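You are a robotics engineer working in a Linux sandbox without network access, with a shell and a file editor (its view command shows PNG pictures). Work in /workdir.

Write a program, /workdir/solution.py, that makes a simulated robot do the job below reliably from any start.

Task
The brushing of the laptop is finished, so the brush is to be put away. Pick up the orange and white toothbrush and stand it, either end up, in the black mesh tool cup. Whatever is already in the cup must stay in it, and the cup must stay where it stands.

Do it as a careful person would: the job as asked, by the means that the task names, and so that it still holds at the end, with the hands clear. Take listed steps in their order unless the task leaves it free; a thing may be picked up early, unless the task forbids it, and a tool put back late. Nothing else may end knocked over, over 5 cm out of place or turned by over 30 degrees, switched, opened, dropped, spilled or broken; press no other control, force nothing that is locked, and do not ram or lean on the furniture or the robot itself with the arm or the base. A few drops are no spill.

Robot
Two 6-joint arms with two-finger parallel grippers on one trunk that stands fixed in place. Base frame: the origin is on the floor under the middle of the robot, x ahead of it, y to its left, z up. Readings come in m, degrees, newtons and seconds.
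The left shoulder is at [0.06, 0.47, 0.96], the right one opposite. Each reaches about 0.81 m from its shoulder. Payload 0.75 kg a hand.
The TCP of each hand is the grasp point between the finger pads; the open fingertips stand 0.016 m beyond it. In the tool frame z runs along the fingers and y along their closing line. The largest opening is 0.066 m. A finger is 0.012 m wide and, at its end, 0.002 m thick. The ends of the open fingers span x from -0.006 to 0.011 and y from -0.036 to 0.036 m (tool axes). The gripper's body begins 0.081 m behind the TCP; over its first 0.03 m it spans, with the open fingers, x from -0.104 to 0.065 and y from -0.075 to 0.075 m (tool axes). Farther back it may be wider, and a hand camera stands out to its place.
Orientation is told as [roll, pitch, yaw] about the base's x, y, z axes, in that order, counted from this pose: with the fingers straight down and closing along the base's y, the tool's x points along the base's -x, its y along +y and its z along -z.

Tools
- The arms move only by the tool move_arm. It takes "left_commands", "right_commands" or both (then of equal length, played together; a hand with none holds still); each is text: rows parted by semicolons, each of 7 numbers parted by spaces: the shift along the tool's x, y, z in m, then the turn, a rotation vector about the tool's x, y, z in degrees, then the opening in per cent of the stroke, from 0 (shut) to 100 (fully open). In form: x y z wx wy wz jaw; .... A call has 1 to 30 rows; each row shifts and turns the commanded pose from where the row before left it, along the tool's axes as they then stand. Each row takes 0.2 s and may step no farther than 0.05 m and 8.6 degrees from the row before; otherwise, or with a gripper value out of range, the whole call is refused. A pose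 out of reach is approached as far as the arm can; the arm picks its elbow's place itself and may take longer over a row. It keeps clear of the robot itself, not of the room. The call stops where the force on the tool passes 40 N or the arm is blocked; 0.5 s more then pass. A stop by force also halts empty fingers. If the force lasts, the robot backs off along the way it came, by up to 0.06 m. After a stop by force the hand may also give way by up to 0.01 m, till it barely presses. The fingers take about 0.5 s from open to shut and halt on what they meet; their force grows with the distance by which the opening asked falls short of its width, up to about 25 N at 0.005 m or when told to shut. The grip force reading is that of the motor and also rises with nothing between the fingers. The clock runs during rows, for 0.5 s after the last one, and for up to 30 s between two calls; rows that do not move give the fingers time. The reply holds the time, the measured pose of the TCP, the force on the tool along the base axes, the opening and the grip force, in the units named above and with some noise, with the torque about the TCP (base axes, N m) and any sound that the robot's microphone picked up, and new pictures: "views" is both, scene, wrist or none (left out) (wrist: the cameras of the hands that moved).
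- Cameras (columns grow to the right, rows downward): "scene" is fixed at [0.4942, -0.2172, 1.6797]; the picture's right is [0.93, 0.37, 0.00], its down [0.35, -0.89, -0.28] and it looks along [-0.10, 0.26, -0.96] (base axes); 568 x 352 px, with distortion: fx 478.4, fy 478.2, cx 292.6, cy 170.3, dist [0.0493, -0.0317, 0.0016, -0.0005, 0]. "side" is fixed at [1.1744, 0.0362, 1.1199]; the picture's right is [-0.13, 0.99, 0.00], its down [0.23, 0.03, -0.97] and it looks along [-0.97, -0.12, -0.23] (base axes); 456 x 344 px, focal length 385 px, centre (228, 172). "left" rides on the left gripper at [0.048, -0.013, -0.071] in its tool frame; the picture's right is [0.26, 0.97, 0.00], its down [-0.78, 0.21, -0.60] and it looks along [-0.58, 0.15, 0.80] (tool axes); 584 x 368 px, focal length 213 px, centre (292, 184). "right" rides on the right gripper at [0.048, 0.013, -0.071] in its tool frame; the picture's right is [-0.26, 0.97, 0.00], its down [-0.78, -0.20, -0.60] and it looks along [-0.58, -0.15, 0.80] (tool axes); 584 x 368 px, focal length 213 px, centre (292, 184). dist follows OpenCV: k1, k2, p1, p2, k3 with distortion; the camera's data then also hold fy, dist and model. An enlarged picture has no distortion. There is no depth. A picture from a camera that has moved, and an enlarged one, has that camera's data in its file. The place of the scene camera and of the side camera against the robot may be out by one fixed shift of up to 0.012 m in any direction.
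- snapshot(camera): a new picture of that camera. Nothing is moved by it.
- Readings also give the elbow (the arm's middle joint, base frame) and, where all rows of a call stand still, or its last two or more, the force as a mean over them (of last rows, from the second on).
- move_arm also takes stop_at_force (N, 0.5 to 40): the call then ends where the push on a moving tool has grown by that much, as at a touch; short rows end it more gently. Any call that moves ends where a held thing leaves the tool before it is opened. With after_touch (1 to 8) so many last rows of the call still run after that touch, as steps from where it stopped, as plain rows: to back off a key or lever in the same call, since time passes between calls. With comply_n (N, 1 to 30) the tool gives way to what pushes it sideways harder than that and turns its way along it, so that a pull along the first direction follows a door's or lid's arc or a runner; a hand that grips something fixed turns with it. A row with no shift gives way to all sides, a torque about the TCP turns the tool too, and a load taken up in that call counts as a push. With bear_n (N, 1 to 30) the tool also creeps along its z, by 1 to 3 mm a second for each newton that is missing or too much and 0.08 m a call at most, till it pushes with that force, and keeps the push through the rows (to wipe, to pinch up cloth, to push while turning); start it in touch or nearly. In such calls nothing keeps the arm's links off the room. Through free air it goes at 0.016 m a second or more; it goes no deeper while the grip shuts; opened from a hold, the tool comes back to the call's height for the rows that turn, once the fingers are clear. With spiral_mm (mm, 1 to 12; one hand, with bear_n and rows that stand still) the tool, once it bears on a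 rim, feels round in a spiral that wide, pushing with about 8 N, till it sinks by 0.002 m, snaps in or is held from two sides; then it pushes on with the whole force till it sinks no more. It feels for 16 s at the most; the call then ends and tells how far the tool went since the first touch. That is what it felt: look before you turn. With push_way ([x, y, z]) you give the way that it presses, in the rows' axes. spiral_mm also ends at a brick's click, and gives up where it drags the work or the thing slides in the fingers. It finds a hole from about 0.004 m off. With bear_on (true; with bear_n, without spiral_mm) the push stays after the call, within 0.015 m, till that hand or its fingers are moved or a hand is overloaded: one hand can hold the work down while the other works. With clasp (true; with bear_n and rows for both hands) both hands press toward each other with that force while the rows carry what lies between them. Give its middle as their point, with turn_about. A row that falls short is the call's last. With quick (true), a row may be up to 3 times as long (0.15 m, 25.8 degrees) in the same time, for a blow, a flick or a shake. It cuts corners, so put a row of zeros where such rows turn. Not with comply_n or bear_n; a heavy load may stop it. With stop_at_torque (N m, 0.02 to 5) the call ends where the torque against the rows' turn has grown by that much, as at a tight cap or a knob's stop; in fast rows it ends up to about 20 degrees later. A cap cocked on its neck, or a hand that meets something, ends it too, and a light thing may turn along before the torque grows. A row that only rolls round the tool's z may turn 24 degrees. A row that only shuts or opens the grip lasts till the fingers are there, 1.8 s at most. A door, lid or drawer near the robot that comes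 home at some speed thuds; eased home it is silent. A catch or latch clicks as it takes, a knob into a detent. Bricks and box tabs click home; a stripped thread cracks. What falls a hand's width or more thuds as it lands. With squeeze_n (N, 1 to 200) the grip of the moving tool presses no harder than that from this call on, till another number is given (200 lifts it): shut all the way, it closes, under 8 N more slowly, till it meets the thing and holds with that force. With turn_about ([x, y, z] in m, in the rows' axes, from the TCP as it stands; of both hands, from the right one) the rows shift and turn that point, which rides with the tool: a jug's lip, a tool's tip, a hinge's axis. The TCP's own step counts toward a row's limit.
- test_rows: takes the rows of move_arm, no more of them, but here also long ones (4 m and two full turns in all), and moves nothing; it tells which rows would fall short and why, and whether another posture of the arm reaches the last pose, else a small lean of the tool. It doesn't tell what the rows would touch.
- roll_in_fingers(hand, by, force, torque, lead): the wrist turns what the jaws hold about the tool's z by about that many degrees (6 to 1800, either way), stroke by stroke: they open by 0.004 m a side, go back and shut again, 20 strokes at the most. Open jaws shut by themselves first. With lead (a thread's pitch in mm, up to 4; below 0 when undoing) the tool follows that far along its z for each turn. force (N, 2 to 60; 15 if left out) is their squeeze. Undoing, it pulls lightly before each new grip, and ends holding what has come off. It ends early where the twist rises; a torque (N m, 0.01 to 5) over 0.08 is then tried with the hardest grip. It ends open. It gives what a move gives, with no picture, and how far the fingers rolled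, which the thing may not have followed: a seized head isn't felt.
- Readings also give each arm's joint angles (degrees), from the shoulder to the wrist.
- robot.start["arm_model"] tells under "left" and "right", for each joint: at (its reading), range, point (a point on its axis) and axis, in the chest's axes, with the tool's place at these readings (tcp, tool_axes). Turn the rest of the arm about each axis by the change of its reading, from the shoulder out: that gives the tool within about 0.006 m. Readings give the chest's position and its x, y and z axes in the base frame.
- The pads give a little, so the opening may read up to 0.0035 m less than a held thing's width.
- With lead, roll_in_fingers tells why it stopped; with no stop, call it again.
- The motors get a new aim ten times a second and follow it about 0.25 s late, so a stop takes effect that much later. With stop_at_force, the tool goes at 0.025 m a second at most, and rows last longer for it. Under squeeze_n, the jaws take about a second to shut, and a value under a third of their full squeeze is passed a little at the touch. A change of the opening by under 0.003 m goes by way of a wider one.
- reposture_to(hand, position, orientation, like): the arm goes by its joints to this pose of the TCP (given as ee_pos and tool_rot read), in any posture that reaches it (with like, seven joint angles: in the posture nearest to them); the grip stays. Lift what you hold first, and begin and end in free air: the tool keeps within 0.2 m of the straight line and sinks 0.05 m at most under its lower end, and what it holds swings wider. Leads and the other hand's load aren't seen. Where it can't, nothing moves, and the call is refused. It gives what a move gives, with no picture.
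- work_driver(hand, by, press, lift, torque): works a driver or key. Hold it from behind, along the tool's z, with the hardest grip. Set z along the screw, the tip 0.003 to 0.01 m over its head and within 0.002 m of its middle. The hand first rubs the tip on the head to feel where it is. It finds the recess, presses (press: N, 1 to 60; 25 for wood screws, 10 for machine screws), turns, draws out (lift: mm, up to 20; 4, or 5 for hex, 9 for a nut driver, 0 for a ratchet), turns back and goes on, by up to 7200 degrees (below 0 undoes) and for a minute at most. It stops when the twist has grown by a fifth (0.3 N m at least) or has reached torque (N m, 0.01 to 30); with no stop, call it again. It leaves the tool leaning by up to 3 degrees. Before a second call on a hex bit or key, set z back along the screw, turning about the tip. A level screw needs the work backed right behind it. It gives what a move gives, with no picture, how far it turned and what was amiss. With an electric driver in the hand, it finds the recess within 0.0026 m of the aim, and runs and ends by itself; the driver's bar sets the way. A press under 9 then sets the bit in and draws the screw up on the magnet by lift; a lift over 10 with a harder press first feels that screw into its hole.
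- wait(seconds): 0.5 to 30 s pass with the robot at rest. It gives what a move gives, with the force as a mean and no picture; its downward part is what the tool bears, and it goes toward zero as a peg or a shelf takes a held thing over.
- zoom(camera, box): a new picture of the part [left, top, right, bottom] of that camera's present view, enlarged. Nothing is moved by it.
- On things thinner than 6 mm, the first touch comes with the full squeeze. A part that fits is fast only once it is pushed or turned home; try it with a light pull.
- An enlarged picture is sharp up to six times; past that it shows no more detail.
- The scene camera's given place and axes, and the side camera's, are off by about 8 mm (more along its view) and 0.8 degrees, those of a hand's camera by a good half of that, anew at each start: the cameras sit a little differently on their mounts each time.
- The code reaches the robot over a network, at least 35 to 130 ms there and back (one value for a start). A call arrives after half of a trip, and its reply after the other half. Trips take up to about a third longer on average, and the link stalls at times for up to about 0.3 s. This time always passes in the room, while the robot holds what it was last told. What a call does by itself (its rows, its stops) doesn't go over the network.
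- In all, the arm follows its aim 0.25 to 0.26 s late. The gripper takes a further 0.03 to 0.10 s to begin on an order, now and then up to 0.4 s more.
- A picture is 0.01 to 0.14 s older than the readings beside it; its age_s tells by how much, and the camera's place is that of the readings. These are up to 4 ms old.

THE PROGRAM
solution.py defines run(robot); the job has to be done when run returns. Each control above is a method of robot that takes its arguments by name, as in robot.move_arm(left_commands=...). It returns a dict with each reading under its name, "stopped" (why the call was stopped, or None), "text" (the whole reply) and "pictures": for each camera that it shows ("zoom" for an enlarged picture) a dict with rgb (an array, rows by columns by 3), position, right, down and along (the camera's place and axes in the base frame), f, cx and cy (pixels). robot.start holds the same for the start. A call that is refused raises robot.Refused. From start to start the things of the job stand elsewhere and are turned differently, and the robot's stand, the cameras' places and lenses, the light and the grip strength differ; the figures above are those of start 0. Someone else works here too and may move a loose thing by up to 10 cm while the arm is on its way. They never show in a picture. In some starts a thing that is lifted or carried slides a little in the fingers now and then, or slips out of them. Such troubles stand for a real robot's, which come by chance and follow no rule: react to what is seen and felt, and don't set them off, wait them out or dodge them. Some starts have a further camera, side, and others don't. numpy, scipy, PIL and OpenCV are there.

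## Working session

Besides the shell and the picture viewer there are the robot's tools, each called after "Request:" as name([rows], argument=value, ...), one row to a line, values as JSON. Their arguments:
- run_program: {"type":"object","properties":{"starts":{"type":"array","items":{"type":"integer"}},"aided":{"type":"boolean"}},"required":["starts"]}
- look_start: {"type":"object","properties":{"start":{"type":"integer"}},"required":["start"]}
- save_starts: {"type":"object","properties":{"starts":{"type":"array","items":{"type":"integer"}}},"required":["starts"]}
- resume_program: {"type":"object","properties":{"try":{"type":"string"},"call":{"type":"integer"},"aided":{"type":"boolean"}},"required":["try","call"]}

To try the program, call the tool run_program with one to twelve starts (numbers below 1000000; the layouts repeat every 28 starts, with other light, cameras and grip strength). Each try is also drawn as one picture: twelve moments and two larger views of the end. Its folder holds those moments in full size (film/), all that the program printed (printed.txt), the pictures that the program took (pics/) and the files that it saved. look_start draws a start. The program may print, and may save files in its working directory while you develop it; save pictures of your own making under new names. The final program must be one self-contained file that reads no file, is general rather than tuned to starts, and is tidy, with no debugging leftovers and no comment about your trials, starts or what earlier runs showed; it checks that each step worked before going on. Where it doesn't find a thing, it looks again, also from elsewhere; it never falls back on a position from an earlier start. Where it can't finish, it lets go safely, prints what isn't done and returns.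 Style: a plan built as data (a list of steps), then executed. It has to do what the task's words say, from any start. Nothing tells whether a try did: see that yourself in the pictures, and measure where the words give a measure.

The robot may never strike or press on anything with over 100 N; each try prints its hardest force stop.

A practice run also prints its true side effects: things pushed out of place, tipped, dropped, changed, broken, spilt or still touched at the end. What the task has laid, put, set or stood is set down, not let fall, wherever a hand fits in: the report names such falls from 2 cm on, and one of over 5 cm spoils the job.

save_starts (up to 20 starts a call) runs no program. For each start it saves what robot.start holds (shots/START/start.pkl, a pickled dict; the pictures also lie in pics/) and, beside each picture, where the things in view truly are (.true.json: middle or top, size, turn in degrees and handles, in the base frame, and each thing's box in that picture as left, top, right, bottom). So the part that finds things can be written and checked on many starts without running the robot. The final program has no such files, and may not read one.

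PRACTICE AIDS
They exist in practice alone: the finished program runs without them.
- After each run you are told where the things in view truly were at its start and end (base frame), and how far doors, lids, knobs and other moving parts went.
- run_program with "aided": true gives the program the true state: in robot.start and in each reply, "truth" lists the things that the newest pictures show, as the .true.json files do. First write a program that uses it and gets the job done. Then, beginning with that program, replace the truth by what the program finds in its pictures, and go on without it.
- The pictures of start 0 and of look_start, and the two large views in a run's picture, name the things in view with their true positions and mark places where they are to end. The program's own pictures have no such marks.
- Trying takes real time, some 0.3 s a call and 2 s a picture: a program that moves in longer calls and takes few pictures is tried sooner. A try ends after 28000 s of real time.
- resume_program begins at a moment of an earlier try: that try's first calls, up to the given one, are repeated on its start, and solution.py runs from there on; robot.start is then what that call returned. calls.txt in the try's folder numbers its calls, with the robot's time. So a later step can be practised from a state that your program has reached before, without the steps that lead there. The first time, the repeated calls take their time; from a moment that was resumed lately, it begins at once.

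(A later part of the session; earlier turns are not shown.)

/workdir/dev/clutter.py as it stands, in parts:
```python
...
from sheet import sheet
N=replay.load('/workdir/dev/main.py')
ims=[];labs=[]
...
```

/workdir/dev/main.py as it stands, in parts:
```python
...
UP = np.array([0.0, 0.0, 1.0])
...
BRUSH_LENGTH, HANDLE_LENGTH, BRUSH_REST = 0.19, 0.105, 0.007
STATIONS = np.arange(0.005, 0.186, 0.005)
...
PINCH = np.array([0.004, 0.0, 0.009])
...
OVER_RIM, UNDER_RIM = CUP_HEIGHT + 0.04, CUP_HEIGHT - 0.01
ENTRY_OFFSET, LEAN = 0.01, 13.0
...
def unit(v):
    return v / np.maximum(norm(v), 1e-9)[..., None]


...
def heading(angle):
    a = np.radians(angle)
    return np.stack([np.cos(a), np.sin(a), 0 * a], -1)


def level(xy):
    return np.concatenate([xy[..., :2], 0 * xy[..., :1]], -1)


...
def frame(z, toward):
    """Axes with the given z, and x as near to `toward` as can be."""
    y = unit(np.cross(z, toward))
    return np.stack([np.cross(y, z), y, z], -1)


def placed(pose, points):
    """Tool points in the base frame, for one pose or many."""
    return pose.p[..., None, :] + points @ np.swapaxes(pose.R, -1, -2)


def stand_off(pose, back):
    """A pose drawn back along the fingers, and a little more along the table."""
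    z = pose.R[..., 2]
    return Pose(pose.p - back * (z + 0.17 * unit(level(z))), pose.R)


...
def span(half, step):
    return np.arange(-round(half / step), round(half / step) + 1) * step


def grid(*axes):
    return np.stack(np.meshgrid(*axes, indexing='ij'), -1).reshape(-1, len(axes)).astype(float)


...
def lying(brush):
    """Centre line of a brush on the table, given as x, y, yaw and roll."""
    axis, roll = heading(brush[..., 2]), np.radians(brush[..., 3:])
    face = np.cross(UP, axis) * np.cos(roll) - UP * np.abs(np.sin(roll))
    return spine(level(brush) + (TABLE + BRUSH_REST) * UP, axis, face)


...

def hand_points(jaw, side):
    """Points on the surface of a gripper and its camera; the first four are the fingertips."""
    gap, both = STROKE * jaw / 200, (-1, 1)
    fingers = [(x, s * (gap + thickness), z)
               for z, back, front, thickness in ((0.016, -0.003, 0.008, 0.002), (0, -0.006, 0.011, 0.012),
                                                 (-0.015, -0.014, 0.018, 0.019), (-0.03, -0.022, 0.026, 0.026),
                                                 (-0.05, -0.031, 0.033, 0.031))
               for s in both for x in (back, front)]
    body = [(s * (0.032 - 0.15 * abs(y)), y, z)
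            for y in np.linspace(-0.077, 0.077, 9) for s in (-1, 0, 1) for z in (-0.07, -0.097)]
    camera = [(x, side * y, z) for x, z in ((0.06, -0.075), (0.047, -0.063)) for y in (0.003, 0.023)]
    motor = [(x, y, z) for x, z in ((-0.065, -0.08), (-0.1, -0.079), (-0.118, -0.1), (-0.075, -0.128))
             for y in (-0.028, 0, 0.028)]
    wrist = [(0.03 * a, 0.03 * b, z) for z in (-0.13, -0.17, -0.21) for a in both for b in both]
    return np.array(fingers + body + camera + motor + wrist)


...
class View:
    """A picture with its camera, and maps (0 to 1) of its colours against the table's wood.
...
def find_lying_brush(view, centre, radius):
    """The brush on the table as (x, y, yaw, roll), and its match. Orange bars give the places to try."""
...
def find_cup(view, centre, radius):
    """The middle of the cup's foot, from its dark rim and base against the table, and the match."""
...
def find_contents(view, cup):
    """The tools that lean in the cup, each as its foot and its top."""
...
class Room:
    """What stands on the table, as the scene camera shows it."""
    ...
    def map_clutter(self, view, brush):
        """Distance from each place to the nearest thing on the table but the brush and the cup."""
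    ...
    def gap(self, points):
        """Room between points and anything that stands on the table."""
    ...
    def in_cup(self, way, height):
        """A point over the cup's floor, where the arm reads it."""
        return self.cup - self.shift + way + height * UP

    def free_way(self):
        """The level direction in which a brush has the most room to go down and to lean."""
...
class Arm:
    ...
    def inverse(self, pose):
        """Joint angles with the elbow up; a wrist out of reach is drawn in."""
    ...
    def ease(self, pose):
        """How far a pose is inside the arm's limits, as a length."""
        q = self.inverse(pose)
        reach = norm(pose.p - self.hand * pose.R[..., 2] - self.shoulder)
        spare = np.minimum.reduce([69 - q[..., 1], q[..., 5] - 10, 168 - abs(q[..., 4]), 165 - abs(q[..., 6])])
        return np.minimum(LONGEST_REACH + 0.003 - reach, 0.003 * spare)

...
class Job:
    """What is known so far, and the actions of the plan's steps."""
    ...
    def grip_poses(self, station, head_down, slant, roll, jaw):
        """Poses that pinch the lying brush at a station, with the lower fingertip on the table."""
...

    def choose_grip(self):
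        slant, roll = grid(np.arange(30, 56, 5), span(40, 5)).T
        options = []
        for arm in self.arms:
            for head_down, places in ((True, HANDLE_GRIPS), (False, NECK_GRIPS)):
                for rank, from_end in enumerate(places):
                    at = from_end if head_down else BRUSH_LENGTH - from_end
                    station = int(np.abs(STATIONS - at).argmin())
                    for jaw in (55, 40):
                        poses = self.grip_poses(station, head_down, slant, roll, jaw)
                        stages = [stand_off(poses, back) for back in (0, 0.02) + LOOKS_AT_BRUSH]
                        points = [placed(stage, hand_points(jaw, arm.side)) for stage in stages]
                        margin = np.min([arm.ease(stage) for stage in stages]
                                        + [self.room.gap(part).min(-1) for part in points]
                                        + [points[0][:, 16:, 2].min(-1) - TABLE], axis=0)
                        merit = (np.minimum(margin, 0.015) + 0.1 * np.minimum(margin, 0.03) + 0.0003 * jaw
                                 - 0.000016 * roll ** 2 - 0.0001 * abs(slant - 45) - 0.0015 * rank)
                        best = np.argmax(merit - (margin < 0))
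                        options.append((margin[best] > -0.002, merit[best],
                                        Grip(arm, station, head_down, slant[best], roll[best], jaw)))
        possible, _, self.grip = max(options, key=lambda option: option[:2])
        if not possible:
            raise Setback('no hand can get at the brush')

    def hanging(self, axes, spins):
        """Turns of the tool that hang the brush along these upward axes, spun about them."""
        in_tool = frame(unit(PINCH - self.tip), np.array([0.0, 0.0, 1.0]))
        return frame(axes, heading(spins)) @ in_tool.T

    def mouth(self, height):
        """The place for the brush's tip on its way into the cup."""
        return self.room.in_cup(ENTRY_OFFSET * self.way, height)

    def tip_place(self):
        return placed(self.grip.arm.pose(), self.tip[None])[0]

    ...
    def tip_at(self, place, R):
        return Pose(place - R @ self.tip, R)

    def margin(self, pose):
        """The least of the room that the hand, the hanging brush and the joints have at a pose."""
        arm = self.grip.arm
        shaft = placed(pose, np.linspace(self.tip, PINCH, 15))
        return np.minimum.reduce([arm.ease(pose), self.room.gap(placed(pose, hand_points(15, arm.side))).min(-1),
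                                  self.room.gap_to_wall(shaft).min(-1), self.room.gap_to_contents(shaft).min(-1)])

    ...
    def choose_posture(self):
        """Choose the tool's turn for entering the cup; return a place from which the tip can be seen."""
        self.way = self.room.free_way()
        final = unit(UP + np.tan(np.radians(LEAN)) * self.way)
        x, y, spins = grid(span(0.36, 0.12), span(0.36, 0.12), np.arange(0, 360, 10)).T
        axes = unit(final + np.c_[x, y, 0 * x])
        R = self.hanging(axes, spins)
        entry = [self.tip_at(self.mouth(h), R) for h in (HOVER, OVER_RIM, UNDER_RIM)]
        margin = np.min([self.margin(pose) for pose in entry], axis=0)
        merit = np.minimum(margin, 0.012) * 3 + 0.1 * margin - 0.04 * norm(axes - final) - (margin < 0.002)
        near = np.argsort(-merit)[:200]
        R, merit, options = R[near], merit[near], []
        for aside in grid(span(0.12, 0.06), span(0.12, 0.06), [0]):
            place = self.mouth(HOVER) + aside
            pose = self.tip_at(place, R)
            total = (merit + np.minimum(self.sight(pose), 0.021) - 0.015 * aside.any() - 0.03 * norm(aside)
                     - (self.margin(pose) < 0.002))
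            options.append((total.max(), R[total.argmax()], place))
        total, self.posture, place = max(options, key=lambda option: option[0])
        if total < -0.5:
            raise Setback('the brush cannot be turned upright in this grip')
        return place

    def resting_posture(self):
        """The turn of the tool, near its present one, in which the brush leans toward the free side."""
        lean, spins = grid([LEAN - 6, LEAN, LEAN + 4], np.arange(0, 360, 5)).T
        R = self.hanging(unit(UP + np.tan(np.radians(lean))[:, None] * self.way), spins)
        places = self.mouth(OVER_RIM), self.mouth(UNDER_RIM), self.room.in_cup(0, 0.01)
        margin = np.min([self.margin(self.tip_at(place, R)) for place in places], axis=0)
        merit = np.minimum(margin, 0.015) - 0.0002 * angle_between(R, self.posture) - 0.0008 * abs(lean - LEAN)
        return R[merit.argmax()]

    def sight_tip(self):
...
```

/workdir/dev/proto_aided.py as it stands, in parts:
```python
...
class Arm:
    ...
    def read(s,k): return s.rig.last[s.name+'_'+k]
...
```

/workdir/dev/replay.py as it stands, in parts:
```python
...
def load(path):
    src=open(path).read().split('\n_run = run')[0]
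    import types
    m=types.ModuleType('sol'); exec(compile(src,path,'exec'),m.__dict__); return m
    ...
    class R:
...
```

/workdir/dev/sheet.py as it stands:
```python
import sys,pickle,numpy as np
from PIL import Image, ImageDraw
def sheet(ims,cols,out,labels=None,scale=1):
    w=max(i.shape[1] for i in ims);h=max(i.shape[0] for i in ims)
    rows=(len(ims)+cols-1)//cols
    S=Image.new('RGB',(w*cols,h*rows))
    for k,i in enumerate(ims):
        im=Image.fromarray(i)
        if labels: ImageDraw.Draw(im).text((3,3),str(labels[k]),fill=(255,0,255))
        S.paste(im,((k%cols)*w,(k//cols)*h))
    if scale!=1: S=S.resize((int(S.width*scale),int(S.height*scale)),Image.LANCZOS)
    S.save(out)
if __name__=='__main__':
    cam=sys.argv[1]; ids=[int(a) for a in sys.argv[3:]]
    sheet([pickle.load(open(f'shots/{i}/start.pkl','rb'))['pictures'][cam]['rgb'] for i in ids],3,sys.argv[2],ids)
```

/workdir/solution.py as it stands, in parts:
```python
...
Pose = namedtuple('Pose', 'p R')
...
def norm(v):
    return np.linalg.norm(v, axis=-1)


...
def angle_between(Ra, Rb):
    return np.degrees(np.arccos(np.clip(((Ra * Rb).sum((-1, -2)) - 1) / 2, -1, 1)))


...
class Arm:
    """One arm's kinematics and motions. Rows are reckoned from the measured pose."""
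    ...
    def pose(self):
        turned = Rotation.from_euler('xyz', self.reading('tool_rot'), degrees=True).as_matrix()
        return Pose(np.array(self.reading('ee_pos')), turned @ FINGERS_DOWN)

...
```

```bash
cd /workdir; cat > dev/reach.py <<'EOF'
"""reach.py RUN FIRST LAST: commanded net shift (base axes), measured shift, reach, joints"""
import sys,pickle,numpy as np,types
sys.path.insert(0,'/workdir/dev')
from replay import load
from scipy.spatial.transform import Rotation
np.set_printoptions(precision=1,suppress=True,linewidth=220)
run=sys.argv[1]
s,L=pickle.load(open(run+'/log.pkl','rb')); M=load(run+'/solution.py')
job=types.SimpleNamespace(robot=types.SimpleNamespace(start=s),readings=s)
arms={a:M.Arm(job,a) for a in('left','right')}
cmd={a:arms[a].pose() for a in arms}
for i,(n,k,r) in enumerate(L,1):
    if n!='move_arm' or not isinstance(r,dict): continue
    a='left' if 'left_commands' in k else 'right'; A=arms[a]
    before=A.pose(); p,R=cmd[a]; p0=p
    for row in k[a+'_commands'].split(';'):
        v=np.array(row.split(),float); p=p+R@v[:3]; R=R@Rotation.from_rotvec(v[3:6],degrees=True).as_matrix()
    job.readings=r; m=A.pose(); cmd[a]=m if r['stopped'] else M.Pose(p,R)
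    reach=lambda P:1000*M.norm(P.p-A.hand*P.R[:,2]-A.shoulder)
    if int(sys.argv[2])<=i<=int(sys.argv[3]):
        print(i,a[0],'cmd',(p-p0)*1000,'got',(m.p-before.p)*1000,'cmd-meas',(p-m.p)*1000,'ang %.1f'%M.angle_between(R,m.R),'reach m %.0f c %.0f'%(reach(m),reach(M.Pose(p,R))),'q',np.array(r[a+'_joint angles']), r['stopped'] and 'STOP' or '')
print('upper+fore',A.upper+A.fore,'hand',A.hand,A.shoulder)
EOF
python dev/reach.py runs/019_start27 28 75; python - <<'EOF'
import pickle
s,L=pickle.load(open('/workdir/runs/019_start27/log.pkl','rb'))
for i in (35,37,40): print(i,L[i-1][2]['text'][:700],'\n')
print(s['arm_model']['left']['range'])
EOF
```

```text
28 l cmd [ -0.9   0.6 214.8] got [ -2.1   1.3 190.7] cmd-meas [-0.3 -1.3 24.6] ang 2.3 reach m 555 c 556 q [ 50.7  39.    0.   58.7 -40.9  59.4  67.8] 
30 l cmd [ -32.6 -132.9   83.2] got [ -31.8 -137.8   84.9] cmd-meas [-1.1  3.6 22.9] ang 2.2 reach m 565 c 564 q [ 47.7  37.6   0.   53.8  21.2  29.6 132.6] 
32 l cmd [ -6.  -11.1  -3.2] got [-6.9 -6.4  6.4] cmd-meas [-0.2 -1.2 13.3] ang 1.7 reach m 566 c 567 q [ 48.9  37.3   0.   53.3  18.2  29.3 136. ] 
33 l cmd [ -3.3  -0.5 -48.6] got [ -2.6  -0.2 -33.8] cmd-meas [-0.9 -1.5 -1.5] ang 0.4 reach m 552 c 551 q [ 49.1  37.4   0.   60.   23.3  22.4 130.7] 
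35 l cmd [35.9 -9.3 13.2] got [21.7 -6.4  7.1] cmd-meas [13.3 -4.3  4.7] ang 18.6 reach m 575 c 599 q [ 51.   42.5   0.   48.2  -3.1  29.  175.6] 
37 l cmd [  4.5  -3.9 -44.4] got [ 0.3 -0.3 -0.9] cmd-meas [ 17.6  -8.  -38.8] ang 36.7 reach m 575 c 612 q [ 50.8  42.8   0.   47.9  -2.1  29.1 175.3] 
38 l cmd [-3.8  8.7 19.4] got [-2.5  3.8 -6.6] cmd-meas [ 16.2  -3.1 -12.8] ang 36.4 reach m 571 c 606 q [ 50.7  41.8   0.   50.6  -1.9  28.2 175.2] 
40 l cmd [  -0.4  -25.3 -113.9] got [ 2.8  1.6 -1.8] cmd-meas [  13.1  -30.  -124.9] ang 54.0 reach m 570 c 629 q [ 50.5  41.8   0.   51.2  -1.5  27.1 175.3] 
41 l cmd [ 8.   1.8 -3.6] got [ 6.5 -3.8 -7.2] cmd-meas [  14.5  -24.4 -121.4] ang 53.7 reach m 576 c 631 q [ 50.2  44.3   0.   47.7  -0.9  28.6 174.9] 
42 l cmd [ 0.1 -0.9 -3.1] got [ 1.1 -0.9 -3.8] cmd-meas [  13.6  -24.4 -120.7] ang 53.7 reach m 576 c 632 q [ 50.1  44.9   0.   47.2  -0.8  28.8 174.7] 
43 l cmd [-2.2 -2.2 -6. ] got [ 1.   0.4 -2.8] cmd-meas [  10.3  -27.1 -123.9] ang 53.7 reach m 577 c 632 q [ 50.   45.1   0.   47.1  -0.4  28.7 174.4] 
44 l cmd [-1.3 -1.9 -4.5] got [ 0.5 -0.6 -1.9] cmd-meas [   8.6  -28.4 -126.5] ang 53.9 reach m 577 c 633 q [ 50.   45.2   0.   47.4  -0.5  28.3 174.3] 
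45 l cmd [-1.9 -2.  -4.6] got [ 0.1 -0.1 -5.3] cmd-meas [   6.6  -30.3 -125.8] ang 53.8 reach m 576 c 633 q [ 50.   45.6   0.   47.4  -0.5  28.2 174.3] 
46 l cmd [-0.3 -1.4 -2.7] got [ 0.1  0.  -2.9] cmd-meas [   6.2  -31.6 -125.6] ang 53.8 reach m 576 c 634 q [ 50.   45.8   0.   47.7  -0.5  27.9 174.3] 
47 l cmd [-0.2 -1.3 -2.8] got [ 0.3 -0.2 -6.1] cmd-meas [   5.7  -32.8 -122.3] ang 53.8 reach m 575 c 635 q [ 50.   46.3   0.   47.7  -0.5  27.7 174.3] 
48 l cmd [ 0.8 -0.9 -1.5] got [ 0.3 -0.3 -2.1] cmd-meas [   6.1  -33.4 -121.7] ang 53.8 reach m 576 c 635 q [ 50.   46.4   0.   47.7  -0.5  27.7 174.3] 
49 l cmd [ 1.2 -0.7 -0.9] got [ 0.2 -0.3 -5. ] cmd-meas [   7.1  -33.8 -117.7] ang 53.7 reach m 576 c 636 q [ 50.   46.8   0.   47.7  -0.6  27.6 174.3] 
50 l cmd [ 2.5 -0.   0.8] got [ 1.2 -1.8  2.7] cmd-meas [   8.4  -32.  -119.6] ang 53.8 reach m 576 c 637 q [ 50.   47.    0.   47.6  -0.4  26.7 174.3] 
51 l cmd [-5.5 -3.8 -9.3] got [ 0.5 -0.3 -4.6] cmd-meas [   2.4  -35.5 -124.3] ang 54.0 reach m 576 c 638 q [ 50.   47.3   0.   47.9  -0.5  26.1 174.2] 
52 l cmd [1.6 3.7 9.5] got [-1.1  0.6 -7.5] cmd-meas [   5.1  -32.4 -107.2] ang 53.8 reach m 573 c 635 q [ 50.   47.3   0.   49.1  -0.4  25.1 174.1] 
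53 l cmd [-1.4 -1.4 -3.5] got [-0.4  0.8 -5.6] cmd-meas [   4.1  -34.7 -105.1] ang 53.9 reach m 572 c 636 q [ 50.   47.3   0.   50.1  -0.3  24.3 174.1] 
54 l cmd [ -3.7  -5.4 -13. ] got [ 0.2  0.1 -0.1] cmd-meas [   0.2  -40.2 -118.1] ang 53.7 reach m 571 c 638 q [ 50.   47.3   0.   50.1  -0.8  24.2 174.7] 
55 l cmd [-1.1 -1.3 -3.2] got [ 0.1 -0.1 -0.7] cmd-meas [  -1.   -41.4 -120.5] ang 53.6 reach m 572 c 638 q [ 50.   47.3   0.   50.1  -0.9  24.2 174.9] 
56 l cmd [-0.9 -1.1 -2.6] got [ 0.3 -0.4 -0.4] cmd-meas [  -2.2  -42.1 -122.8] ang 53.7 reach m 571 c 639 q [ 50.   47.4   0.   50.2  -0.9  23.8 174.9] 
57 l cmd [2.7 3.3 7.9] got [-0.4  0.8 -1. ] cmd-meas [   1.   -39.6 -113.8] ang 53.5 reach m 572 c 638 q [ 50.   47.5   0.   49.9  -1.   24.8 175. ] 
58 l cmd [ 30.3  54.3 130.3] got [ -3.4   4.7 117.7] cmd-meas [  34.7   10.  -101.3] ang 53.3 reach m 599 c 628 q [ 50.   46.8   0.   29.2  -0.8  44.9 174.5] 
59 l cmd [-83.9  72.2 -13.9] got [ -1.3 110.9   0.9] cmd-meas [ -47.9  -28.7 -116. ] ang 53.7 reach m 528 c 522 q [ 41.2  22.9   0.   70.2  15.6  29.3 155.6] 
62 l cmd [ 54.3 -52.2  -7.2] got [  0.6 -68.2   8.1] cmd-meas [   5.8  -12.7 -131.3] ang 53.0 reach m 572 c 609 q [ 49.3  34.6   0.   50.   -9.6  36.2 -18.4] 
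63 l cmd [ 13.6 -38.9  -9.7] got [ -7.6 -41.4 -43.7] cmd-meas [ 26.9 -10.2 -97.3] ang 53.1 reach m 576 c 662 q [  55.3   42.2    0.    47.2  -34.8   33.4 -136.6] 
65 l cmd [-7.6 -0.1  2.2] got [-6.1  5.1  0.9] cmd-meas [ 25.4 -15.5 -96. ] ang 53.1 reach m 569 c 659 q [  55.5   39.7    0.    51.5  -36.4   31.8 -134.6] 
66 l cmd [ -7.3  -7.  -21.6] got [ -0.8   0.3 -23.7] cmd-meas [ 18.9 -22.7 -93.8] ang 53.5 reach m 559 c 654 q [  55.1   39.4    0.    56.7  -39.8   26.7 -130.6] 
68 l cmd [ 8.5 14.6  5. ] got [11.9  3.5 13. ] cmd-meas [  15.5  -11.6 -101.9] ang 53.5 reach m 597 c 649 q [  52.4   48.2    0.    31.2  -13.5   50.2 -162.1] 
69 l cmd [ -3.8 -12.8 -31.8] got [  0.9  -0.7 -10.3] cmd-meas [  10.8  -23.7 -123.3] ang 53.7 reach m 598 c 654 q [  52.5   49.6    0.    30.   -13.5   51.2 -162.3] 
70 l cmd [ 0.4 -3.  -6.7] got [ 2.2 -1.9 -8. ] cmd-meas [   9.   -24.9 -122. ] ang 53.7 reach m 599 c 656 q [  52.4   50.6    0.    29.5  -13.5   50.8 -162.3] 
71 l cmd [ 0.2 -3.2 -5.5] got [ 1.4 -1.4 -6. ] cmd-meas [   7.8  -26.6 -121.5] ang 53.7 reach m 599 c 657 q [  52.4   51.2    0.    29.5  -13.7   50.3 -162.2] 
73 l cmd [ 2.3  2.4 44.6] got [-2.7 -0.8  9.5] cmd-meas [ 12.8 -23.4 -86.4] ang 53.7 reach m 598 c 662 q [  52.6   50.2    0.    30.1  -13.8   49.8 -161.8] STOP
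74 l cmd [-12.2  15.9  50.5] got [-8.7 12.8 27. ] cmd-meas [-3.5  3.1 23.5] ang 1.2 reach m 597 c 598 q [  52.5   46.4    0.    31.5  -13.    53.4 -162.9] 
75 l cmd [-7.2  9.4 27.9] got [-6.7  9.5 21. ] cmd-meas [-4.   3.  30.3] ang 2.1 reach m 598 c 600 q [  52.5   44.4    0.    30.6  -12.4   57.1 -163.9] 
upper+fore 0.6059048051644148 hand 0.19971725013127933 [0.1 0.5 1. ]
35 clock: 47.8
left_ee_pos: [0.5176, -0.0861, 1.0377]
left_tool_rot: [-13.5, 59.3, 115.1]
left_ft_force: [-18.9, 25.2, -7.3]
left_torque: [-0.35, -0.18, -0.07]
left_grip_width: 0.0075
left_finger_force: 33.1
left_joint angles: [51.0, 42.5, 0.0, 48.2, -3.1, 29.0, 175.6]
left_elbow: [0.2148, 0.2786, 1.1428]
left hand out of reach, approached as far as the arm can: row 7 (row 7: joint 6 at its end (1 is at the shoulder); short by 0.003 m and 5.0 degrees)
right_ee_pos: [0.2778, -0.3324, 1.0814]
right_tool_rot: [0.7, -0.4, -0.3]
right_ft_force: [1.5, 2.6, 1.2]
right_torque: [-0.05, 0.01, -0.02]
right_grip_width: 0.0661
right_finger_force: 0.0
right_joint angles: [32.0, -19.5, 0.0, 106.0, 0.4, 92.8,  

37 clock: 49.7
left_ee_pos: [0.5179, -0.0864, 1.0368]
left_tool_rot: [-12.2, 59.4, 116.3]
left_ft_force: [-17.0, 19.8, -5.4]
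left_torque: [-0.24, -0.2, -0.03]
left_grip_width: 0.0075
left_finger_force: 32.8
left_joint angles: [50.8, 42.8, 0.0, 47.9, -2.1, 29.1, 175.3]
left_elbow: [0.2142, 0.2761, 1.1384]
left hand out of reach, approached as far as the arm can: row 1 (row 1: joint 6 at its end (1 is at the shoulder); short by 0.006 m and 3.0 degrees)
right_ee_pos: [0.2777, -0.3324, 1.0815]
right_tool_rot: [0.7, -0.4, -0.3]
right_ft_force: [2.5, 1.9, 0.5]
right_torque: [-0.04, 0.03, -0.04]
right_grip_width: 0.0661
right_finger_force: 0.1
right_joint angles: [32.0, -19.5, 0.0, 106.0, 0.4, 92.8, 3 

40 clock: 52.9
left_ee_pos: [0.5182, -0.081, 1.0284]
left_tool_rot: [-10.9, 59.3, 117.7]
left_ft_force: [4.6, -6.4, 6.7]
left_torque: [0.46, 0.24, -0.01]
left_grip_width: 0.0074
left_finger_force: 33.1
left_joint angles: [50.5, 41.8, 0.0, 51.2, -1.5, 27.1, 175.3]
left_elbow: [0.2162, 0.2823, 1.1436]
left hand out of reach, approached as far as the arm can: row 3 (row 3: joint 6 at its end (1 is at the shoulder); short by 0.007 m and 2.0 degrees)
right_ee_pos: [0.2777, -0.3324, 1.0816]
right_tool_rot: [0.7, -0.5, -0.3]
right_ft_force: [1.7, 1.5, 0.0]
right_torque: [-0.03, 0.01, -0.02]
right_grip_width: 0.0661
right_finger_force: 0.0
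right_joint angles: [32.0, -19.6, 0.0, 106.0, 0.4, 92.8, 32.3]
 

[[-175.0, 175.0], [-104.0, 70.0], [0.0, 0.0], [2.0, 178.0], [-175.0, 175.0], [-105.0, 126.0], [-175.0, 175.0]]
```

```bash
cd /workdir; cat > dev/limits.py <<'EOF'
"""limits.py RUNS: while holding near the cup: max reach, max |roll|, max force reading, out-of-reach replies"""
import sys,pickle,numpy as np,types
sys.path.insert(0,'/workdir/dev')
from replay import load
M=load('/workdir/dev/main.py'); out=[]
for run in sys.argv[1:]:
    try: s,L=pickle.load(open(run+'/log.pkl','rb'))
    except Exception: continue
    job=types.SimpleNamespace(robot=types.SimpleNamespace(start=s),readings=s)
    arms={a:M.Arm(job,a) for a in('left','right')}; rows=[];oor=0;allF=0;allr=0
    for i,(n,k,r) in enumerate(L,1):
        if n!='move_arm' or not isinstance(r,dict): continue
        a='left' if 'left_commands' in k else 'right'; A=arms[a]; job.readings=r; P=A.pose()
        oor+='out of reach' in r['text']; re=1000*M.norm(P.p-A.hand*P.R[:,2]-A.shoulder); F=np.linalg.norm(r[a+'_ft_force'])
        allF=max(allF,F); allr=max(allr,re)
        if float(k[a+'_commands'].split()[-1])==0 and P.p[2]>0.85: rows.append((re,abs(r[a+'_joint angles'][6]),F)); arm=a
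    if rows: m=np.max(rows,0); out.append('%s %s r%d/%d q%d F%d/%d%s'%(run.split('/')[-1][1:].replace('_start','/'),arm[0],m[0],allr,m[1],m[2],allF,' OOR%d'%oor if oor else ''))
print('; '.join(out))
EOF
python dev/limits.py runs/009_* runs/01[0-2]_* runs/019_*
```

```text
09/32 l r605/605 q112 F32/33 OOR1; 09/33 r r550/550 q96 F24/24; 09/36 l r605/605 q167 F35/35 OOR4; 09/43 r r583/583 q145 F20/32; 09/55 l r592/594 q153 F36/36; 09/62 r r491/491 q142 F20/20; 09/67 l r594/594 q155 F31/31; 09/73 r r576/582 q96 F24/24; 10/14 r r538/538 q120 F21/21; 10/15 l r599/599 q162 F37/37; 10/16 r r600/600 q136 F23/29; 10/17 r r547/547 q112 F20/20; 10/18 r r578/578 q133 F27/27; 10/36 l r592/592 q155 F35/35; 11/15 l r586/586 q151 F35/35; 11/19 r r561/561 q111 F22/27; 11/20 l r597/597 q158 F33/33; 11/36 l r583/583 q134 F33/33; 12/1001 l r596/596 q157 F39/39; 12/2022 r r544/544 q122 F28/28; 12/3047 r r569/569 q109 F28/28; 12/4108 l r601/601 q158 F32/32; 12/5133 l r597/597 q156 F36/36; 12/6194 r r579/579 q101 F32/32; 12/7219 r r578/578 q90 F34/34; 12/8240 l r588/588 q145 F32/32; 19/12 r r557/557 q95 F22/22; 19/18 r r578/578 q104 F22/27; 19/22 l r594/594 q176 F30/31 OOR4; 19/24 l r590/590 q158 F32/32; 19/27 l r599/599 q175 F38/38 OOR3; 19/3 r r569/569 q106 F18/24
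```

```bash
cd /workdir; cat dev/grips.py; ls shots | tr '\n' ' '; ls shots/0 2>/dev/null; ls runs/*/log.pkl | sed 's/runs.//;s/.log.pkl//' | tr '\n' ' '; sed -n 60,110p dev/replay.py; nproc
```

```text
"""chosen grip and its margin for logged surveys, for several sources"""
import sys,io,contextlib,glob,numpy as np
sys.path.insert(0,'/workdir/dev')
import replay
orig=replay.load
class Stop(BaseException): pass
res={}
def load(p):
    m=orig(p)
    def approach(job): res['job']=job; res['m']=m; raise Stop
    m.PLAN=[s._replace(action=approach) if 'reach' in s.name else s for s in m.PLAN]
    return m
replay.load=load
seen=set()
for f in sorted(glob.glob('/workdir/runs/01[0-4]*/log.pkl')):
    n=int(f.split('start')[1].split('/')[0])%28
    if n in seen: continue
    seen.add(n); out=[]
    for src in sys.argv[1:]:
        try:
            with contextlib.redirect_stdout(io.StringIO()): replay.replay(f[:-8],src=src)
        except Stop: pass
        m,job=res['m'],res['job']
        try: job.choose_grip()
        except m.Setback as e: out.append(str(e)); continue
        g=job.grip; P=job.grip_poses(*g[1:]); st=[m.stand_off(P,b) for b in (0,.02)+m.LOOKS_AT_BRUSH]
        e=min(g.arm.ease(x) for x in st); gap=min(job.room.gap(m.placed(x,m.hand_points(g.jaw,g.arm.side))).min() for x in st)
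        at=m.STATIONS[g.station]
        out.append('%s %s %2.0f sl%d r%+3d j%d ease%3.0f gap%3.0f'%(g.arm.name[0],'hand' if g.head_down else 'neck',1000*min(at,.19-at),g.slant,g.roll,g.jaw,1000*e,1000*gap))
    print('%2d'%n,' | '.join(out))
0 1 10 11 12 13 14 15 16 17 18 19 2 20 21 22 23 24 25 26 27 28 29 3 30 31 32 33 34 35 36 37 38 39 4 5 6 7 8 9 pics
start.pkl
003_start0 004_start0 005_start0 005_start1 006_start10 006_start11 006_start12 006_start13 006_start2 006_start3 006_start4 006_start5 006_start6 006_start7 006_start8 006_start9 007_start12 007_start2 008_start10 008_start2 008_start4 008_start5 008_start8 008_start9 009_start32 009_start33 009_start36 009_start43 009_start55 009_start62 009_start67 009_start73 010_start14 010_start15 010_start16 010_start17 010_start18 010_start36 011_start15 011_start19 011_start20 011_start36 012_start1001 012_start2022 012_start3047 012_start4108 012_start5133 012_start6194 012_start7219 012_start8240 013_start21 013_start22 013_start23 013_start24 013_start25 013_start26 013_start27 013_start39 014_start12 014_start22 014_start3 014_start6 014_start9 015_start10 015_start13 015_start27 015_start7 016_start22 016_start23 016_start27 016_start6 017_start22 017_start23 017_start27 017_start50 017_start6 018_start13 018_start22 018_start27 018_start5 019_start12 019_start18 019_start22 019_start24 019_start27 019_start3         m=ms(view,cup); print(f"   [{st['i']}] standing {m:.2f}"); ims.append(view.picture['rgb']);labs.append(f"{st['i']} stand {m:.2f}"); return m
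    M.match_standing_brush=standing
    def wrap(s):
        def act(job):
            st['step']=s.name; st['job']=job
            r=s.action(job)
            if 'reach' in s.name: print('   grip',job.grip.arm.name,job.grip[1:])
            if 'upright' in s.name or 'lean' in s.name: print('   way',job.way,'axis',M.unit(job.posture@(M.PINCH-job.tip)),'toolz',job.posture[:,2],'shift',job.room.shift)
            return r
        return s._replace(action=act)
    M.PLAN=[wrap(s) for s in M.PLAN]
    try: M.run(robot)
    except End: pass
    if out and ims:
        ims=[cv2.resize(i,(int(i.shape[1]*368/i.shape[0]),368)) for i in ims]
        sheet(ims,4 if ims[0].shape[1]<400 else 3,out,labs)
    return M,st
if __name__=='__main__':
    a=sys.argv[1:]
    out=a[a.index('-p')+1] if '-p' in a else None
    src=a[a.index('-s')+1] if '-s' in a else None
    replay(a[0],'-v' in a,out,src)
2
```

```bash
cd /workdir; cat > dev/mkstates.py <<'EOF'
import sys,glob,pickle,numpy as np
sys.path.insert(0,'/workdir/dev')
from replay import load
M=load('/workdir/dev/main.py'); out={}
for f in sorted(glob.glob('/workdir/runs/*/log.pkl'),reverse=True):
    n=int(f.split('start')[1].split('/')[0])%28
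    if n in out: continue
    s,L=pickle.load(open(f,'rb'))
    pics=[(nm,r['pictures']) for nm,k,r in L[:8] if isinstance(r,dict) and nm in('snapshot','zoom')]
    if 'truth' not in s or pics[0][0]!='snapshot' or 'scene' not in pics[0][1]: continue
    v=M.View(pics[0][1]['scene'],M.WORK_AREA)
    cup,m=M.find_cup(v,M.WORK_AREA,M.WORK_RADIUS); z=M.View(pics[1][1]['zoom'],cup+0.07*M.UP)
    c2,m2=M.find_cup(z,cup,0.045)
    if m2<0.5: z=v
    else: cup=c2
    sticks=M.find_contents(z,cup); b,mb=M.find_lying_brush(v,M.WORK_AREA,M.WORK_RADIUS)
    t={x['name']:x for x in s['truth']}
    shift=M.level(cup-t['mesh tool cup']['centre'])
    s={k:x for k,x in s.items() if k!='truth'}
    out[n]=dict(start=s,scene=pics[0][1]['scene'],cup=cup,sticks=sticks,brush=b,shift=shift)
    print(n,cup.round(3)[:2],len(sticks),b.round(2),round(mb,2),end=' | ')
pickle.dump(out,open('/workdir/dev/states.pkl','wb')); print(len(out))
EOF
python dev/mkstates.py
cat > dev/plansim.py <<'EOF'
"""plansim.py SRC [N]: kinematic dry run of the planner on all layouts (N extra jittered brushes each)"""
import sys,pickle,types,time,numpy as np
sys.path.insert(0,'/workdir/dev')
from replay import load
M=load(sys.argv[1]); S=pickle.load(open('/workdir/dev/states.pkl','rb')); N=int(sys.argv[2]) if len(sys.argv)>2 else 0
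rng=np.random.default_rng(0); rows=[]
def dry(st,brush,noise):
    job=M.Job.__new__(M.Job); job.robot=types.SimpleNamespace(start=st['start']); job.readings=st['start']
    job.scene=st['view']; job.arms=[M.Arm(job,a) for a in('left','right')]; job.room=st['room']; job.brush=brush
    job.room.shift=np.zeros(3); job.tip=job.posture=job.way=None
    t0=time.time(); job.choose_grip(); t1=time.time()-t0; g=job.grip; A=g.arm; P=job.grip_poses(*g[1:])
    stg=[M.stand_off(P,b) for b in (0,.02)+M.LOOKS_AT_BRUSH]
    e0=min(A.ease(x) for x in stg); gap=min(job.room.gap(M.placed(x,M.hand_points(g.jaw,A.side))).min() for x in stg)
    line=M.lying(brush); rest=line[-1 if g.head_down else 0]-line[g.station]
    job.tip=M.PINCH+P.R.T@(rest+0.005*M.unit(rest))+noise[0]; job.room.shift=M.level(st['shift']+noise[1]); A.jaw=0
    A.pose=lambda: P
    place=job.choose_posture(); E=[job.tip_at(x,job.posture) for x in (place,job.mouth(M.HOVER),job.mouth(M.OVER_RIM))]
    A.pose=lambda: E[-1]
    sight=job.sight(E[0]); aside=M.norm(place-job.mouth(M.HOVER)); R1=job.posture
    R=job.resting_posture(); F=[job.tip_at(x,R) for x in (job.mouth(M.OVER_RIM),job.mouth(M.UNDER_RIM),job.room.in_cup(0,0.005))]
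    reach=lambda Q:M.norm(Q.p-A.hand*Q.R[:,2]-A.shoulder); q=np.array([A.inverse(x) for x in E+F])
    lean=lambda R:np.degrees(np.arccos((R@M.unit(M.PINCH-job.tip))[2]))
    at=M.STATIONS[g.station]
    return dict(txt='%s %s%2.0f sl%d r%+3d'%(A.name[0],'H' if g.head_down else 'N',1000*min(at,.19-at),g.slant,g.roll),e0=1e3*e0,gap=1e3*gap,r1=1e3*max(map(reach,E)),r2=1e3*max(map(reach,F)),
      q6=abs(q[:,6]).max(),jump=abs(np.diff(q[2:],axis=0)).max(),pitch=q[:,5].min(),m1=1e3*min(job.margin(x) for x in E),m2=1e3*min(job.margin(x) for x in F),sight=1e3*sight,sight2=1e3*job.sight(F[0]),aside=1e3*aside,l1=lean(R1),l2=lean(R),t=t1*100)
for n in sorted(S):
    st=S[n]; st['view']=M.View(st['scene'],M.WORK_AREA); room=M.Room(); room.cup,room.sticks=st['cup'],st['sticks']; room.map_clutter(st['view'],st['brush']); st['room']=room
    for j in range(N+1):
        noise=rng.normal(0,[[0.005],[0.007]],(2,3))*(j>0); b=st['brush']+np.r_[rng.normal(0,[0.005,0.005,2]),0]*(j>0)
        try: r=dry(st,b,noise)
        except M.Setback as e: print(n,j,e); continue
        rows.append(r)
        if j==0 and not N or r['jump']>90 or r['m2']<1: print('%2d'%n,r['txt'],' '.join('%s%4.0f'%(k,v) for k,v in r.items() if k!='txt'))
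for k in list(rows[0])[1:]: print(k,np.percentile([r[k] for r in rows],[0,10,50,90,100]).round().astype(int),end='; ')
EOF
python dev/plansim.py dev/main.py
```

```text
3 [ 0.543 -0.128] 2 [  0.56   0.03 197.5  -30.  ] 0.61 | 27 [ 0.584 -0.131] 2 [  0.59   0.04 177.    90.  ] 0.8 | 24 [ 0.542 -0.138] 2 [  0.6   -0.01 165.   -45.  ] 0.47 | 22 [ 0.582 -0.136] 2 [  0.6   -0.03 172.   -30.  ] 0.56 | 18 [ 0.541 -0.128] 2 [  0.58   0.02 194.5  -15.  ] 0.54 | 12 [ 0.54 -0.13] 2 [  0.55  -0.   199.   -45.  ] 0.53 | 5 [ 0.53  -0.121] 2 [  0.54  -0.02 179.5   90.  ] 0.71 | 13 [ 0.52  -0.134] 2 [  0.51  -0.03   4.   -30.  ] 0.39 | 6 [ 0.585 -0.132] 2 [  0.59  -0.01  30.5  -45.  ] 0.57 | 23 [ 0.582 -0.138] 2 [ 0.6  -0.03  0.    0.  ] 0.56 | 7 [ 0.521 -0.128] 2 [  0.54  -0.01 348.   -15.  ] 0.6 | 10 [ 0.575 -0.081] 2 [  0.59   0.09 178.5   90.  ] 0.76 | 9 [ 0.524 -0.146] 2 [ 0.57 -0.04 -2.   45.  ] 0.6 | 11 [ 0.534 -0.103] 2 [  0.53  -0.01 340.     0.  ] 0.48 | 26 [ 0.539 -0.134] 2 [ 0.55 -0.02 19.   15.  ] 0.42 | 25 [ 0.525 -0.14 ] 2 [  0.57  -0.03   7.   -30.  ] 0.59 | 21 [ 0.526 -0.113] 2 [  0.56  -0.    -1.5  -30.  ] 0.6 | 8 [ 0.575 -0.065] 2 [ 0.57  0.07  7.5  30.  ] 0.44 | 20 [ 0.52  -0.128] 2 [  0.54  -0.   172.   -30.  ] 0.63 | 19 [ 0.572 -0.108] 2 [ 0.58  0.01 10.5   0.  ] 0.44 | 15 [ 0.53  -0.119] 2 [  0.59   0.01  14.5  -15.  ] 0.54 | 17 [ 0.522 -0.133] 2 [  0.54  -0.02  18.   -30.  ] 0.49 | 16 [ 0.529 -0.133] 2 [  0.58   0.01 193.5    0.  ] 0.44 | 14 [ 0.529 -0.118] 2 [  0.53   0.02  19.5  -30.  ] 0.61 | 4 [ 0.522 -0.133] 2 [  0.56   0.03 174.5  -30.  ] 0.59 | 2 [ 0.533 -0.136] 2 [  0.51  -0.03 338.   -30.  ] 0.33 | Traceback (most recent call last):
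  File "/workdir/dev/mkstates.py", line 8, in <module>
    s,L=pickle.load(open(f,'rb'))
    ^^^
ValueError: too many values to unpack (expected 2)
Traceback (most recent call last):
  File "/workdir/dev/plansim.py", line 5, in <module>
    M=load(sys.argv[1]); S=pickle.load(open('/workdir/dev/states.pkl','rb')); N=int(sys.argv[2]) if len(sys.argv)>2 else 0
                                       ~~~~^^^^^^^^^^^^^^^^^^^^^^^^^^^^^^^^
FileNotFoundError: [Errno 2] No such file or directory: '/workdir/dev/states.pkl'
```

```bash
cd /workdir; sed -i "s/    s,L=pickle.load(open(f,'rb'))/    try: s,L=pickle.load(open(f,'rb'))\n    except ValueError: continue/; s/^    print(n,cup.*$//" dev/mkstates.py; python dev/mkstates.py; python dev/plansim.py dev/main.py
```

```text
26
 2 l H45 sl45 r +0 e0  54 gap  55 r1 583 r2 580 q6 138 jump  43 pitch  22 m1  18 m2  14 sight  20 sight2  -6 aside   0 l1  25 l2  17 t  42
 3 r N55 sl45 r +0 e0  27 gap  24 r1 449 r2 461 q6 102 jump  18 pitch  43 m1  41 m2  14 sight  22 sight2  16 aside   0 l1  19 l2  17 t  41
 4 l N55 sl30 r+15 e0  22 gap   3 r1 579 r2 572 q6 118 jump  17 pitch  30 m1  22 m2  11 sight  18 sight2  17 aside   0 l1  13 l2  13 t  42
 5 l N55 sl45 r -5 e0  31 gap  27 r1 583 r2 576 q6 151 jump  15 pitch  22 m1  18 m2  14 sight  28 sight2  27 aside   0 l1  19 l2  17 t  41
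 6 r H40 sl45 r-20 e0  48 gap  15 r1 529 r2 527 q6 113 jump  14 pitch  46 m1  42 m2  13 sight  21 sight2   4 aside   0 l1  22 l2  13 t  40
 7 l H45 sl45 r +0 e0  48 gap  35 r1 582 r2 576 q6 148 jump  18 pitch  23 m1  19 m2  14 sight  22 sight2  17 aside   0 l1  19 l2  17 t  41
 8 l H45 sl45 r +0 e0  43 gap  47 r1 559 r2 588 q6 149 jump  22 pitch  24 m1  42 m2  12 sight  23 sight2   2 aside   0 l1  25 l2  13 t  41
 9 r H45 sl45 r -5 e0  33 gap  20 r1 575 r2 566 q6  95 jump  10 pitch  77 m1  26 m2  12 sight  20 sight2  19 aside   0 l1  13 l2  13 t  42
10 l N55 sl30 r+15 e0  28 gap  12 r1 570 r2 562 q6 125 jump  22 pitch  24 m1  31 m2  11 sight  18 sight2  17 aside   0 l1  13 l2  13 t  41
11 l H45 sl45 r +0 e0  50 gap  46 r1 582 r2 576 q6 148 jump  18 pitch  23 m1  19 m2  14 sight  26 sight2  24 aside   0 l1  19 l2  17 t  41
12 r N55 sl50 r -5 e0  47 gap  18 r1 499 r2 493 q6 122 jump  16 pitch  39 m1  42 m2  11 sight  21 sight2   7 aside   0 l1  22 l2  13 t  42
13 r H45 sl45 r +0 e0  64 gap  40 r1 453 r2 469 q6 119 jump  24 pitch  23 m1  41 m2  11 sight  21 sight2  14 aside   0 l1  19 l2  13 t  42
14 r H45 sl45 r -5 e0  51 gap  24 r1 470 r2 486 q6 102 jump  16 pitch  47 m1  42 m2  13 sight  17 sight2   6 aside   0 l1  19 l2  13 t  41
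15 l H45 sl45 r-20 e0  23 gap  14 r1 582 r2 576 q6 148 jump  18 pitch  23 m1  19 m2  14 sight  28 sight2  24 aside   0 l1  19 l2  17 t  40
16 r N55 sl45 r -5 e0  21 gap  21 r1 431 r2 456 q6 109 jump  18 pitch  34 m1  41 m2  14 sight  21 sight2  16 aside   0 l1  19 l2  17 t  41
17 r H45 sl50 r-15 e0  56 gap  16 r1 495 r2 483 q6 123 jump  17 pitch  37 m1  42 m2  10 sight  20 sight2  19 aside   0 l1  13 l2  13 t  41
18 r N55 sl45 r +0 e0  20 gap  24 r1 528 r2 519 q6  91 jump  11 pitch  62 m1  41 m2   6 sight  21 sight2  20 aside   0 l1  13 l2  13 t  43
19 r H45 sl45 r +0 e0  33 gap  29 r1 460 r2 504 q6 120 jump  30 pitch  35 m1  43 m2  14 sight  21 sight2  -1 aside   0 l1  25 l2  13 t  43
20 l N55 sl45 r +0 e0  47 gap  20 r1 563 r2 585 q6 150 jump  17 pitch  26 m1  38 m2  14 sight  23 sight2  18 aside   0 l1  21 l2  17 t  43
21 l H45 sl45 r +0 e0  27 gap  20 r1 589 r2 582 q6 129 jump  21 pitch  31 m1  12 m2  14 sight  21 sight2   8 aside   0 l1  25 l2  17 t  42
22 l N55 sl50 r -5 e0  17 gap  27 r1 585 r2 615 q6 162 jump  28 pitch  34 m1  16 m2 -14 sight  21 sight2  -3 aside   0 l1  30 l2  17 t  42
23 r H45 sl45 r +0 e0  31 gap  31 r1 441 r2 487 q6 153 jump  45 pitch  16 m1  39 m2   9 sight  21 sight2   1 aside   0 l1  25 l2  13 t  42
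24 l N55 sl45 r +5 e0  20 gap  13 r1 563 r2 581 q6 140 jump  36 pitch  27 m1  38 m2  14 sight  20 sight2  -4 aside   0 l1  30 l2  17 t  42
25 r H40 sl50 r-10 e0  45 gap  16 r1 443 r2 485 q6 120 jump  26 pitch  38 m1  41 m2  12 sight  22 sight2  -2 aside   0 l1  25 l2  13 t  42
26 r H45 sl50 r-10 e0  58 gap  18 r1 573 r2 566 q6  93 jump  10 pitch  74 m1  28 m2  13 sight  19 sight2   3 aside   0 l1  22 l2  13 t  43
27 l N50 sl45 r +0 e0  38 gap   6 r1 571 r2 610 q6 160 jump  25 pitch  25 m1  30 m2  -9 sight  22 sight2   5 aside   0 l1  27 l2  17 t  45
e0 [17 20 36 55 64]; gap [ 3 13 20 43 55]; r1 [431 446 563 583 589]; r2 [456 476 566 586 615]; q6 [ 91  98 124 152 162]; jump [10 13 18 33 45]; pitch [16 23 31 55 77]; m1 [12 18 38 42 43]; m2 [-14   8  13  14  14]; sight [17 19 21 24 28]; sight2 [-6 -2 11 22 27]; aside [0 0 0 0 0]; l1 [13 13 20 26 30]; l2 [13 13 13 17 17]; t [40 41 42 43 45]; 
```

```bash
cd /workdir; cp dev/main.py dev/main_v6.py; python - <<'EOF'
s=open('dev/main.py').read()
def rep(a,b):
    global s
    assert s.count(a)==1,(s.count(a),a)
    s=s.replace(a,b)

rep('''def hand_points(jaw, side):''','''def leaning(way, angle):
    return unit(UP + np.tan(np.radians(angle))[..., None] * way)


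def hanging(tip, axes, spins):
    """Turns of the tool that hang a brush with this tip along these upward axes, spun about them."""
    return frame(axes, heading(spins)) @ np.swapaxes(frame(unit(PINCH - tip), UP), -1, -2)


def hand_points(jaw, side):''')

rep('''    def choose_grip(self):
        slant, roll = grid(np.arange(30, 56, 5), span(40, 5)).T
        options = []
''','''    def upright_ease(self, arm, tips):
        """For each place of the tip in the tool: how far inside its limits the arm can stand the brush in the cup."""
        R = hanging(tips, leaning(self.way, LEAN), np.arange(0, 360, 10)[:, None])
        hang = (R @ tips[..., None])[..., 0]
        return np.min([arm.ease(Pose(place - hang, R)) for place in self.way_down()], axis=0).max(0)

    def choose_grip(self):
        slant, roll = grid(np.arange(30, 56, 5), span(40, 5)).T
        self.way, options = self.room.free_way(), []
''')
rep('''                    station = int(np.abs(STATIONS - at).argmin())
                    for jaw in (55, 40):
''','''                    station = int(np.abs(STATIONS - at).argmin())
                    tips = PINCH + (BRUSH_LENGTH - from_end) * heading(180 - slant)[:, [0, 2, 1]]
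                    later = np.minimum(self.upright_ease(arm, tips), 0.02)
                    for jaw in (55, 40):
''')
rep('''                        merit = (np.minimum(margin, 0.015) + 0.1 * np.minimum(margin, 0.03) + 0.0003 * jaw
                                 - 0.000016 * roll ** 2 - 0.0001 * abs(slant - 45) - 0.0015 * rank)
''','''                        merit = (np.minimum(margin, 0.015) + 0.1 * np.minimum(margin, 0.03) + 0.5 * later
                                 + 0.0003 * jaw - 0.000016 * roll ** 2 - 0.0001 * abs(slant - 45) - 0.0015 * rank)
''')
rep('''    def hanging(self, axes, spins):
        """Turns of the tool that hang the brush along these upward axes, spun about them."""
        in_tool = frame(unit(PINCH - self.tip), np.array([0.0, 0.0, 1.0]))
        return frame(axes, heading(spins)) @ in_tool.T

''','')
rep('''    def tip_place(self):''','''    def way_down(self):
        return self.mouth(OVER_RIM), self.mouth(UNDER_RIM), self.room.in_cup(0, 0.01)

    def tip_place(self):''')
rep('''        final = unit(UP + np.tan(np.radians(LEAN)) * self.way)
''','''        final = leaning(self.way, LEAN)
''')
rep('''        R = self.hanging(axes, spins)
''','''        R = hanging(self.tip, axes, spins)
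''')
rep('''        """The turn of the tool, near its present one, in which the brush leans toward the free side."""
        lean, spins = grid([LEAN - 6, LEAN, LEAN + 4], np.arange(0, 360, 5)).T
        R = self.hanging(unit(UP + np.tan(np.radians(lean))[:, None] * self.way), spins)
        places = self.mouth(OVER_RIM), self.mouth(UNDER_RIM), self.room.in_cup(0, 0.01)
        margin = np.min([self.margin(self.tip_at(place, R)) for place in places], axis=0)
        merit = np.minimum(margin, 0.015) - 0.0002 * angle_between(R, self.posture) - 0.0008 * abs(lean - LEAN)
        return R[merit.argmax()]
''','''        """The turn of the tool, a short way off for the joints, in which the brush leans toward the free side."""
        lean, spins = grid(LEAN + np.array([-6, 0, 4, 7]), np.arange(0, 360, 5)).T
        arm, R = self.grip.arm, hanging(self.tip, leaning(self.way, lean), spins)
        poses = [self.tip_at(place, R) for place in self.way_down()]
        margin = np.min([self.margin(pose) for pose in poses], axis=0)
        change = abs(arm.inverse(poses[0]) - arm.inverse(arm.pose())).max(-1)
        merit = np.minimum(margin, 0.015) - 0.0001 * change - 0.0008 * abs(lean - LEAN) - (change > 120)
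        return R[merit.argmax()]
''')
open('dev/main.py','w').write(s)
EOF
python - <<'EOF'
import sys,pickle,types,numpy as np
sys.path.insert(0,'/workdir/dev')
from replay import load
M=load('/workdir/dev/main.py')
job=M.Job.__new__(M.Job); job.brush=np.array([0.55,0,20,90.])
for hd,st in((True,8),(False,26)):
  for sl in (30,45):
    P=job.grip_poses(st,hd,np.array(sl),np.array(10.),55); line=M.lying(job.brush); rest=line[-1 if hd else 0]-line[st]
    print((P.R.T@(rest+0.005*M.unit(rest))).round(3), ((0.19-(.045 if hd else .055))*M.heading(np.array([180.-sl]))[:,[0,2,1]]).round(3))
EOF
```

```text
[-0.126  0.     0.072] [[-0.126  0.     0.072]]
[-0.103  0.     0.102] [[-0.103  0.     0.103]]
[-0.113 -0.001  0.074] [[-0.117  0.     0.067]]
[-0.09  -0.001  0.101] [[-0.095  0.     0.095]]
```

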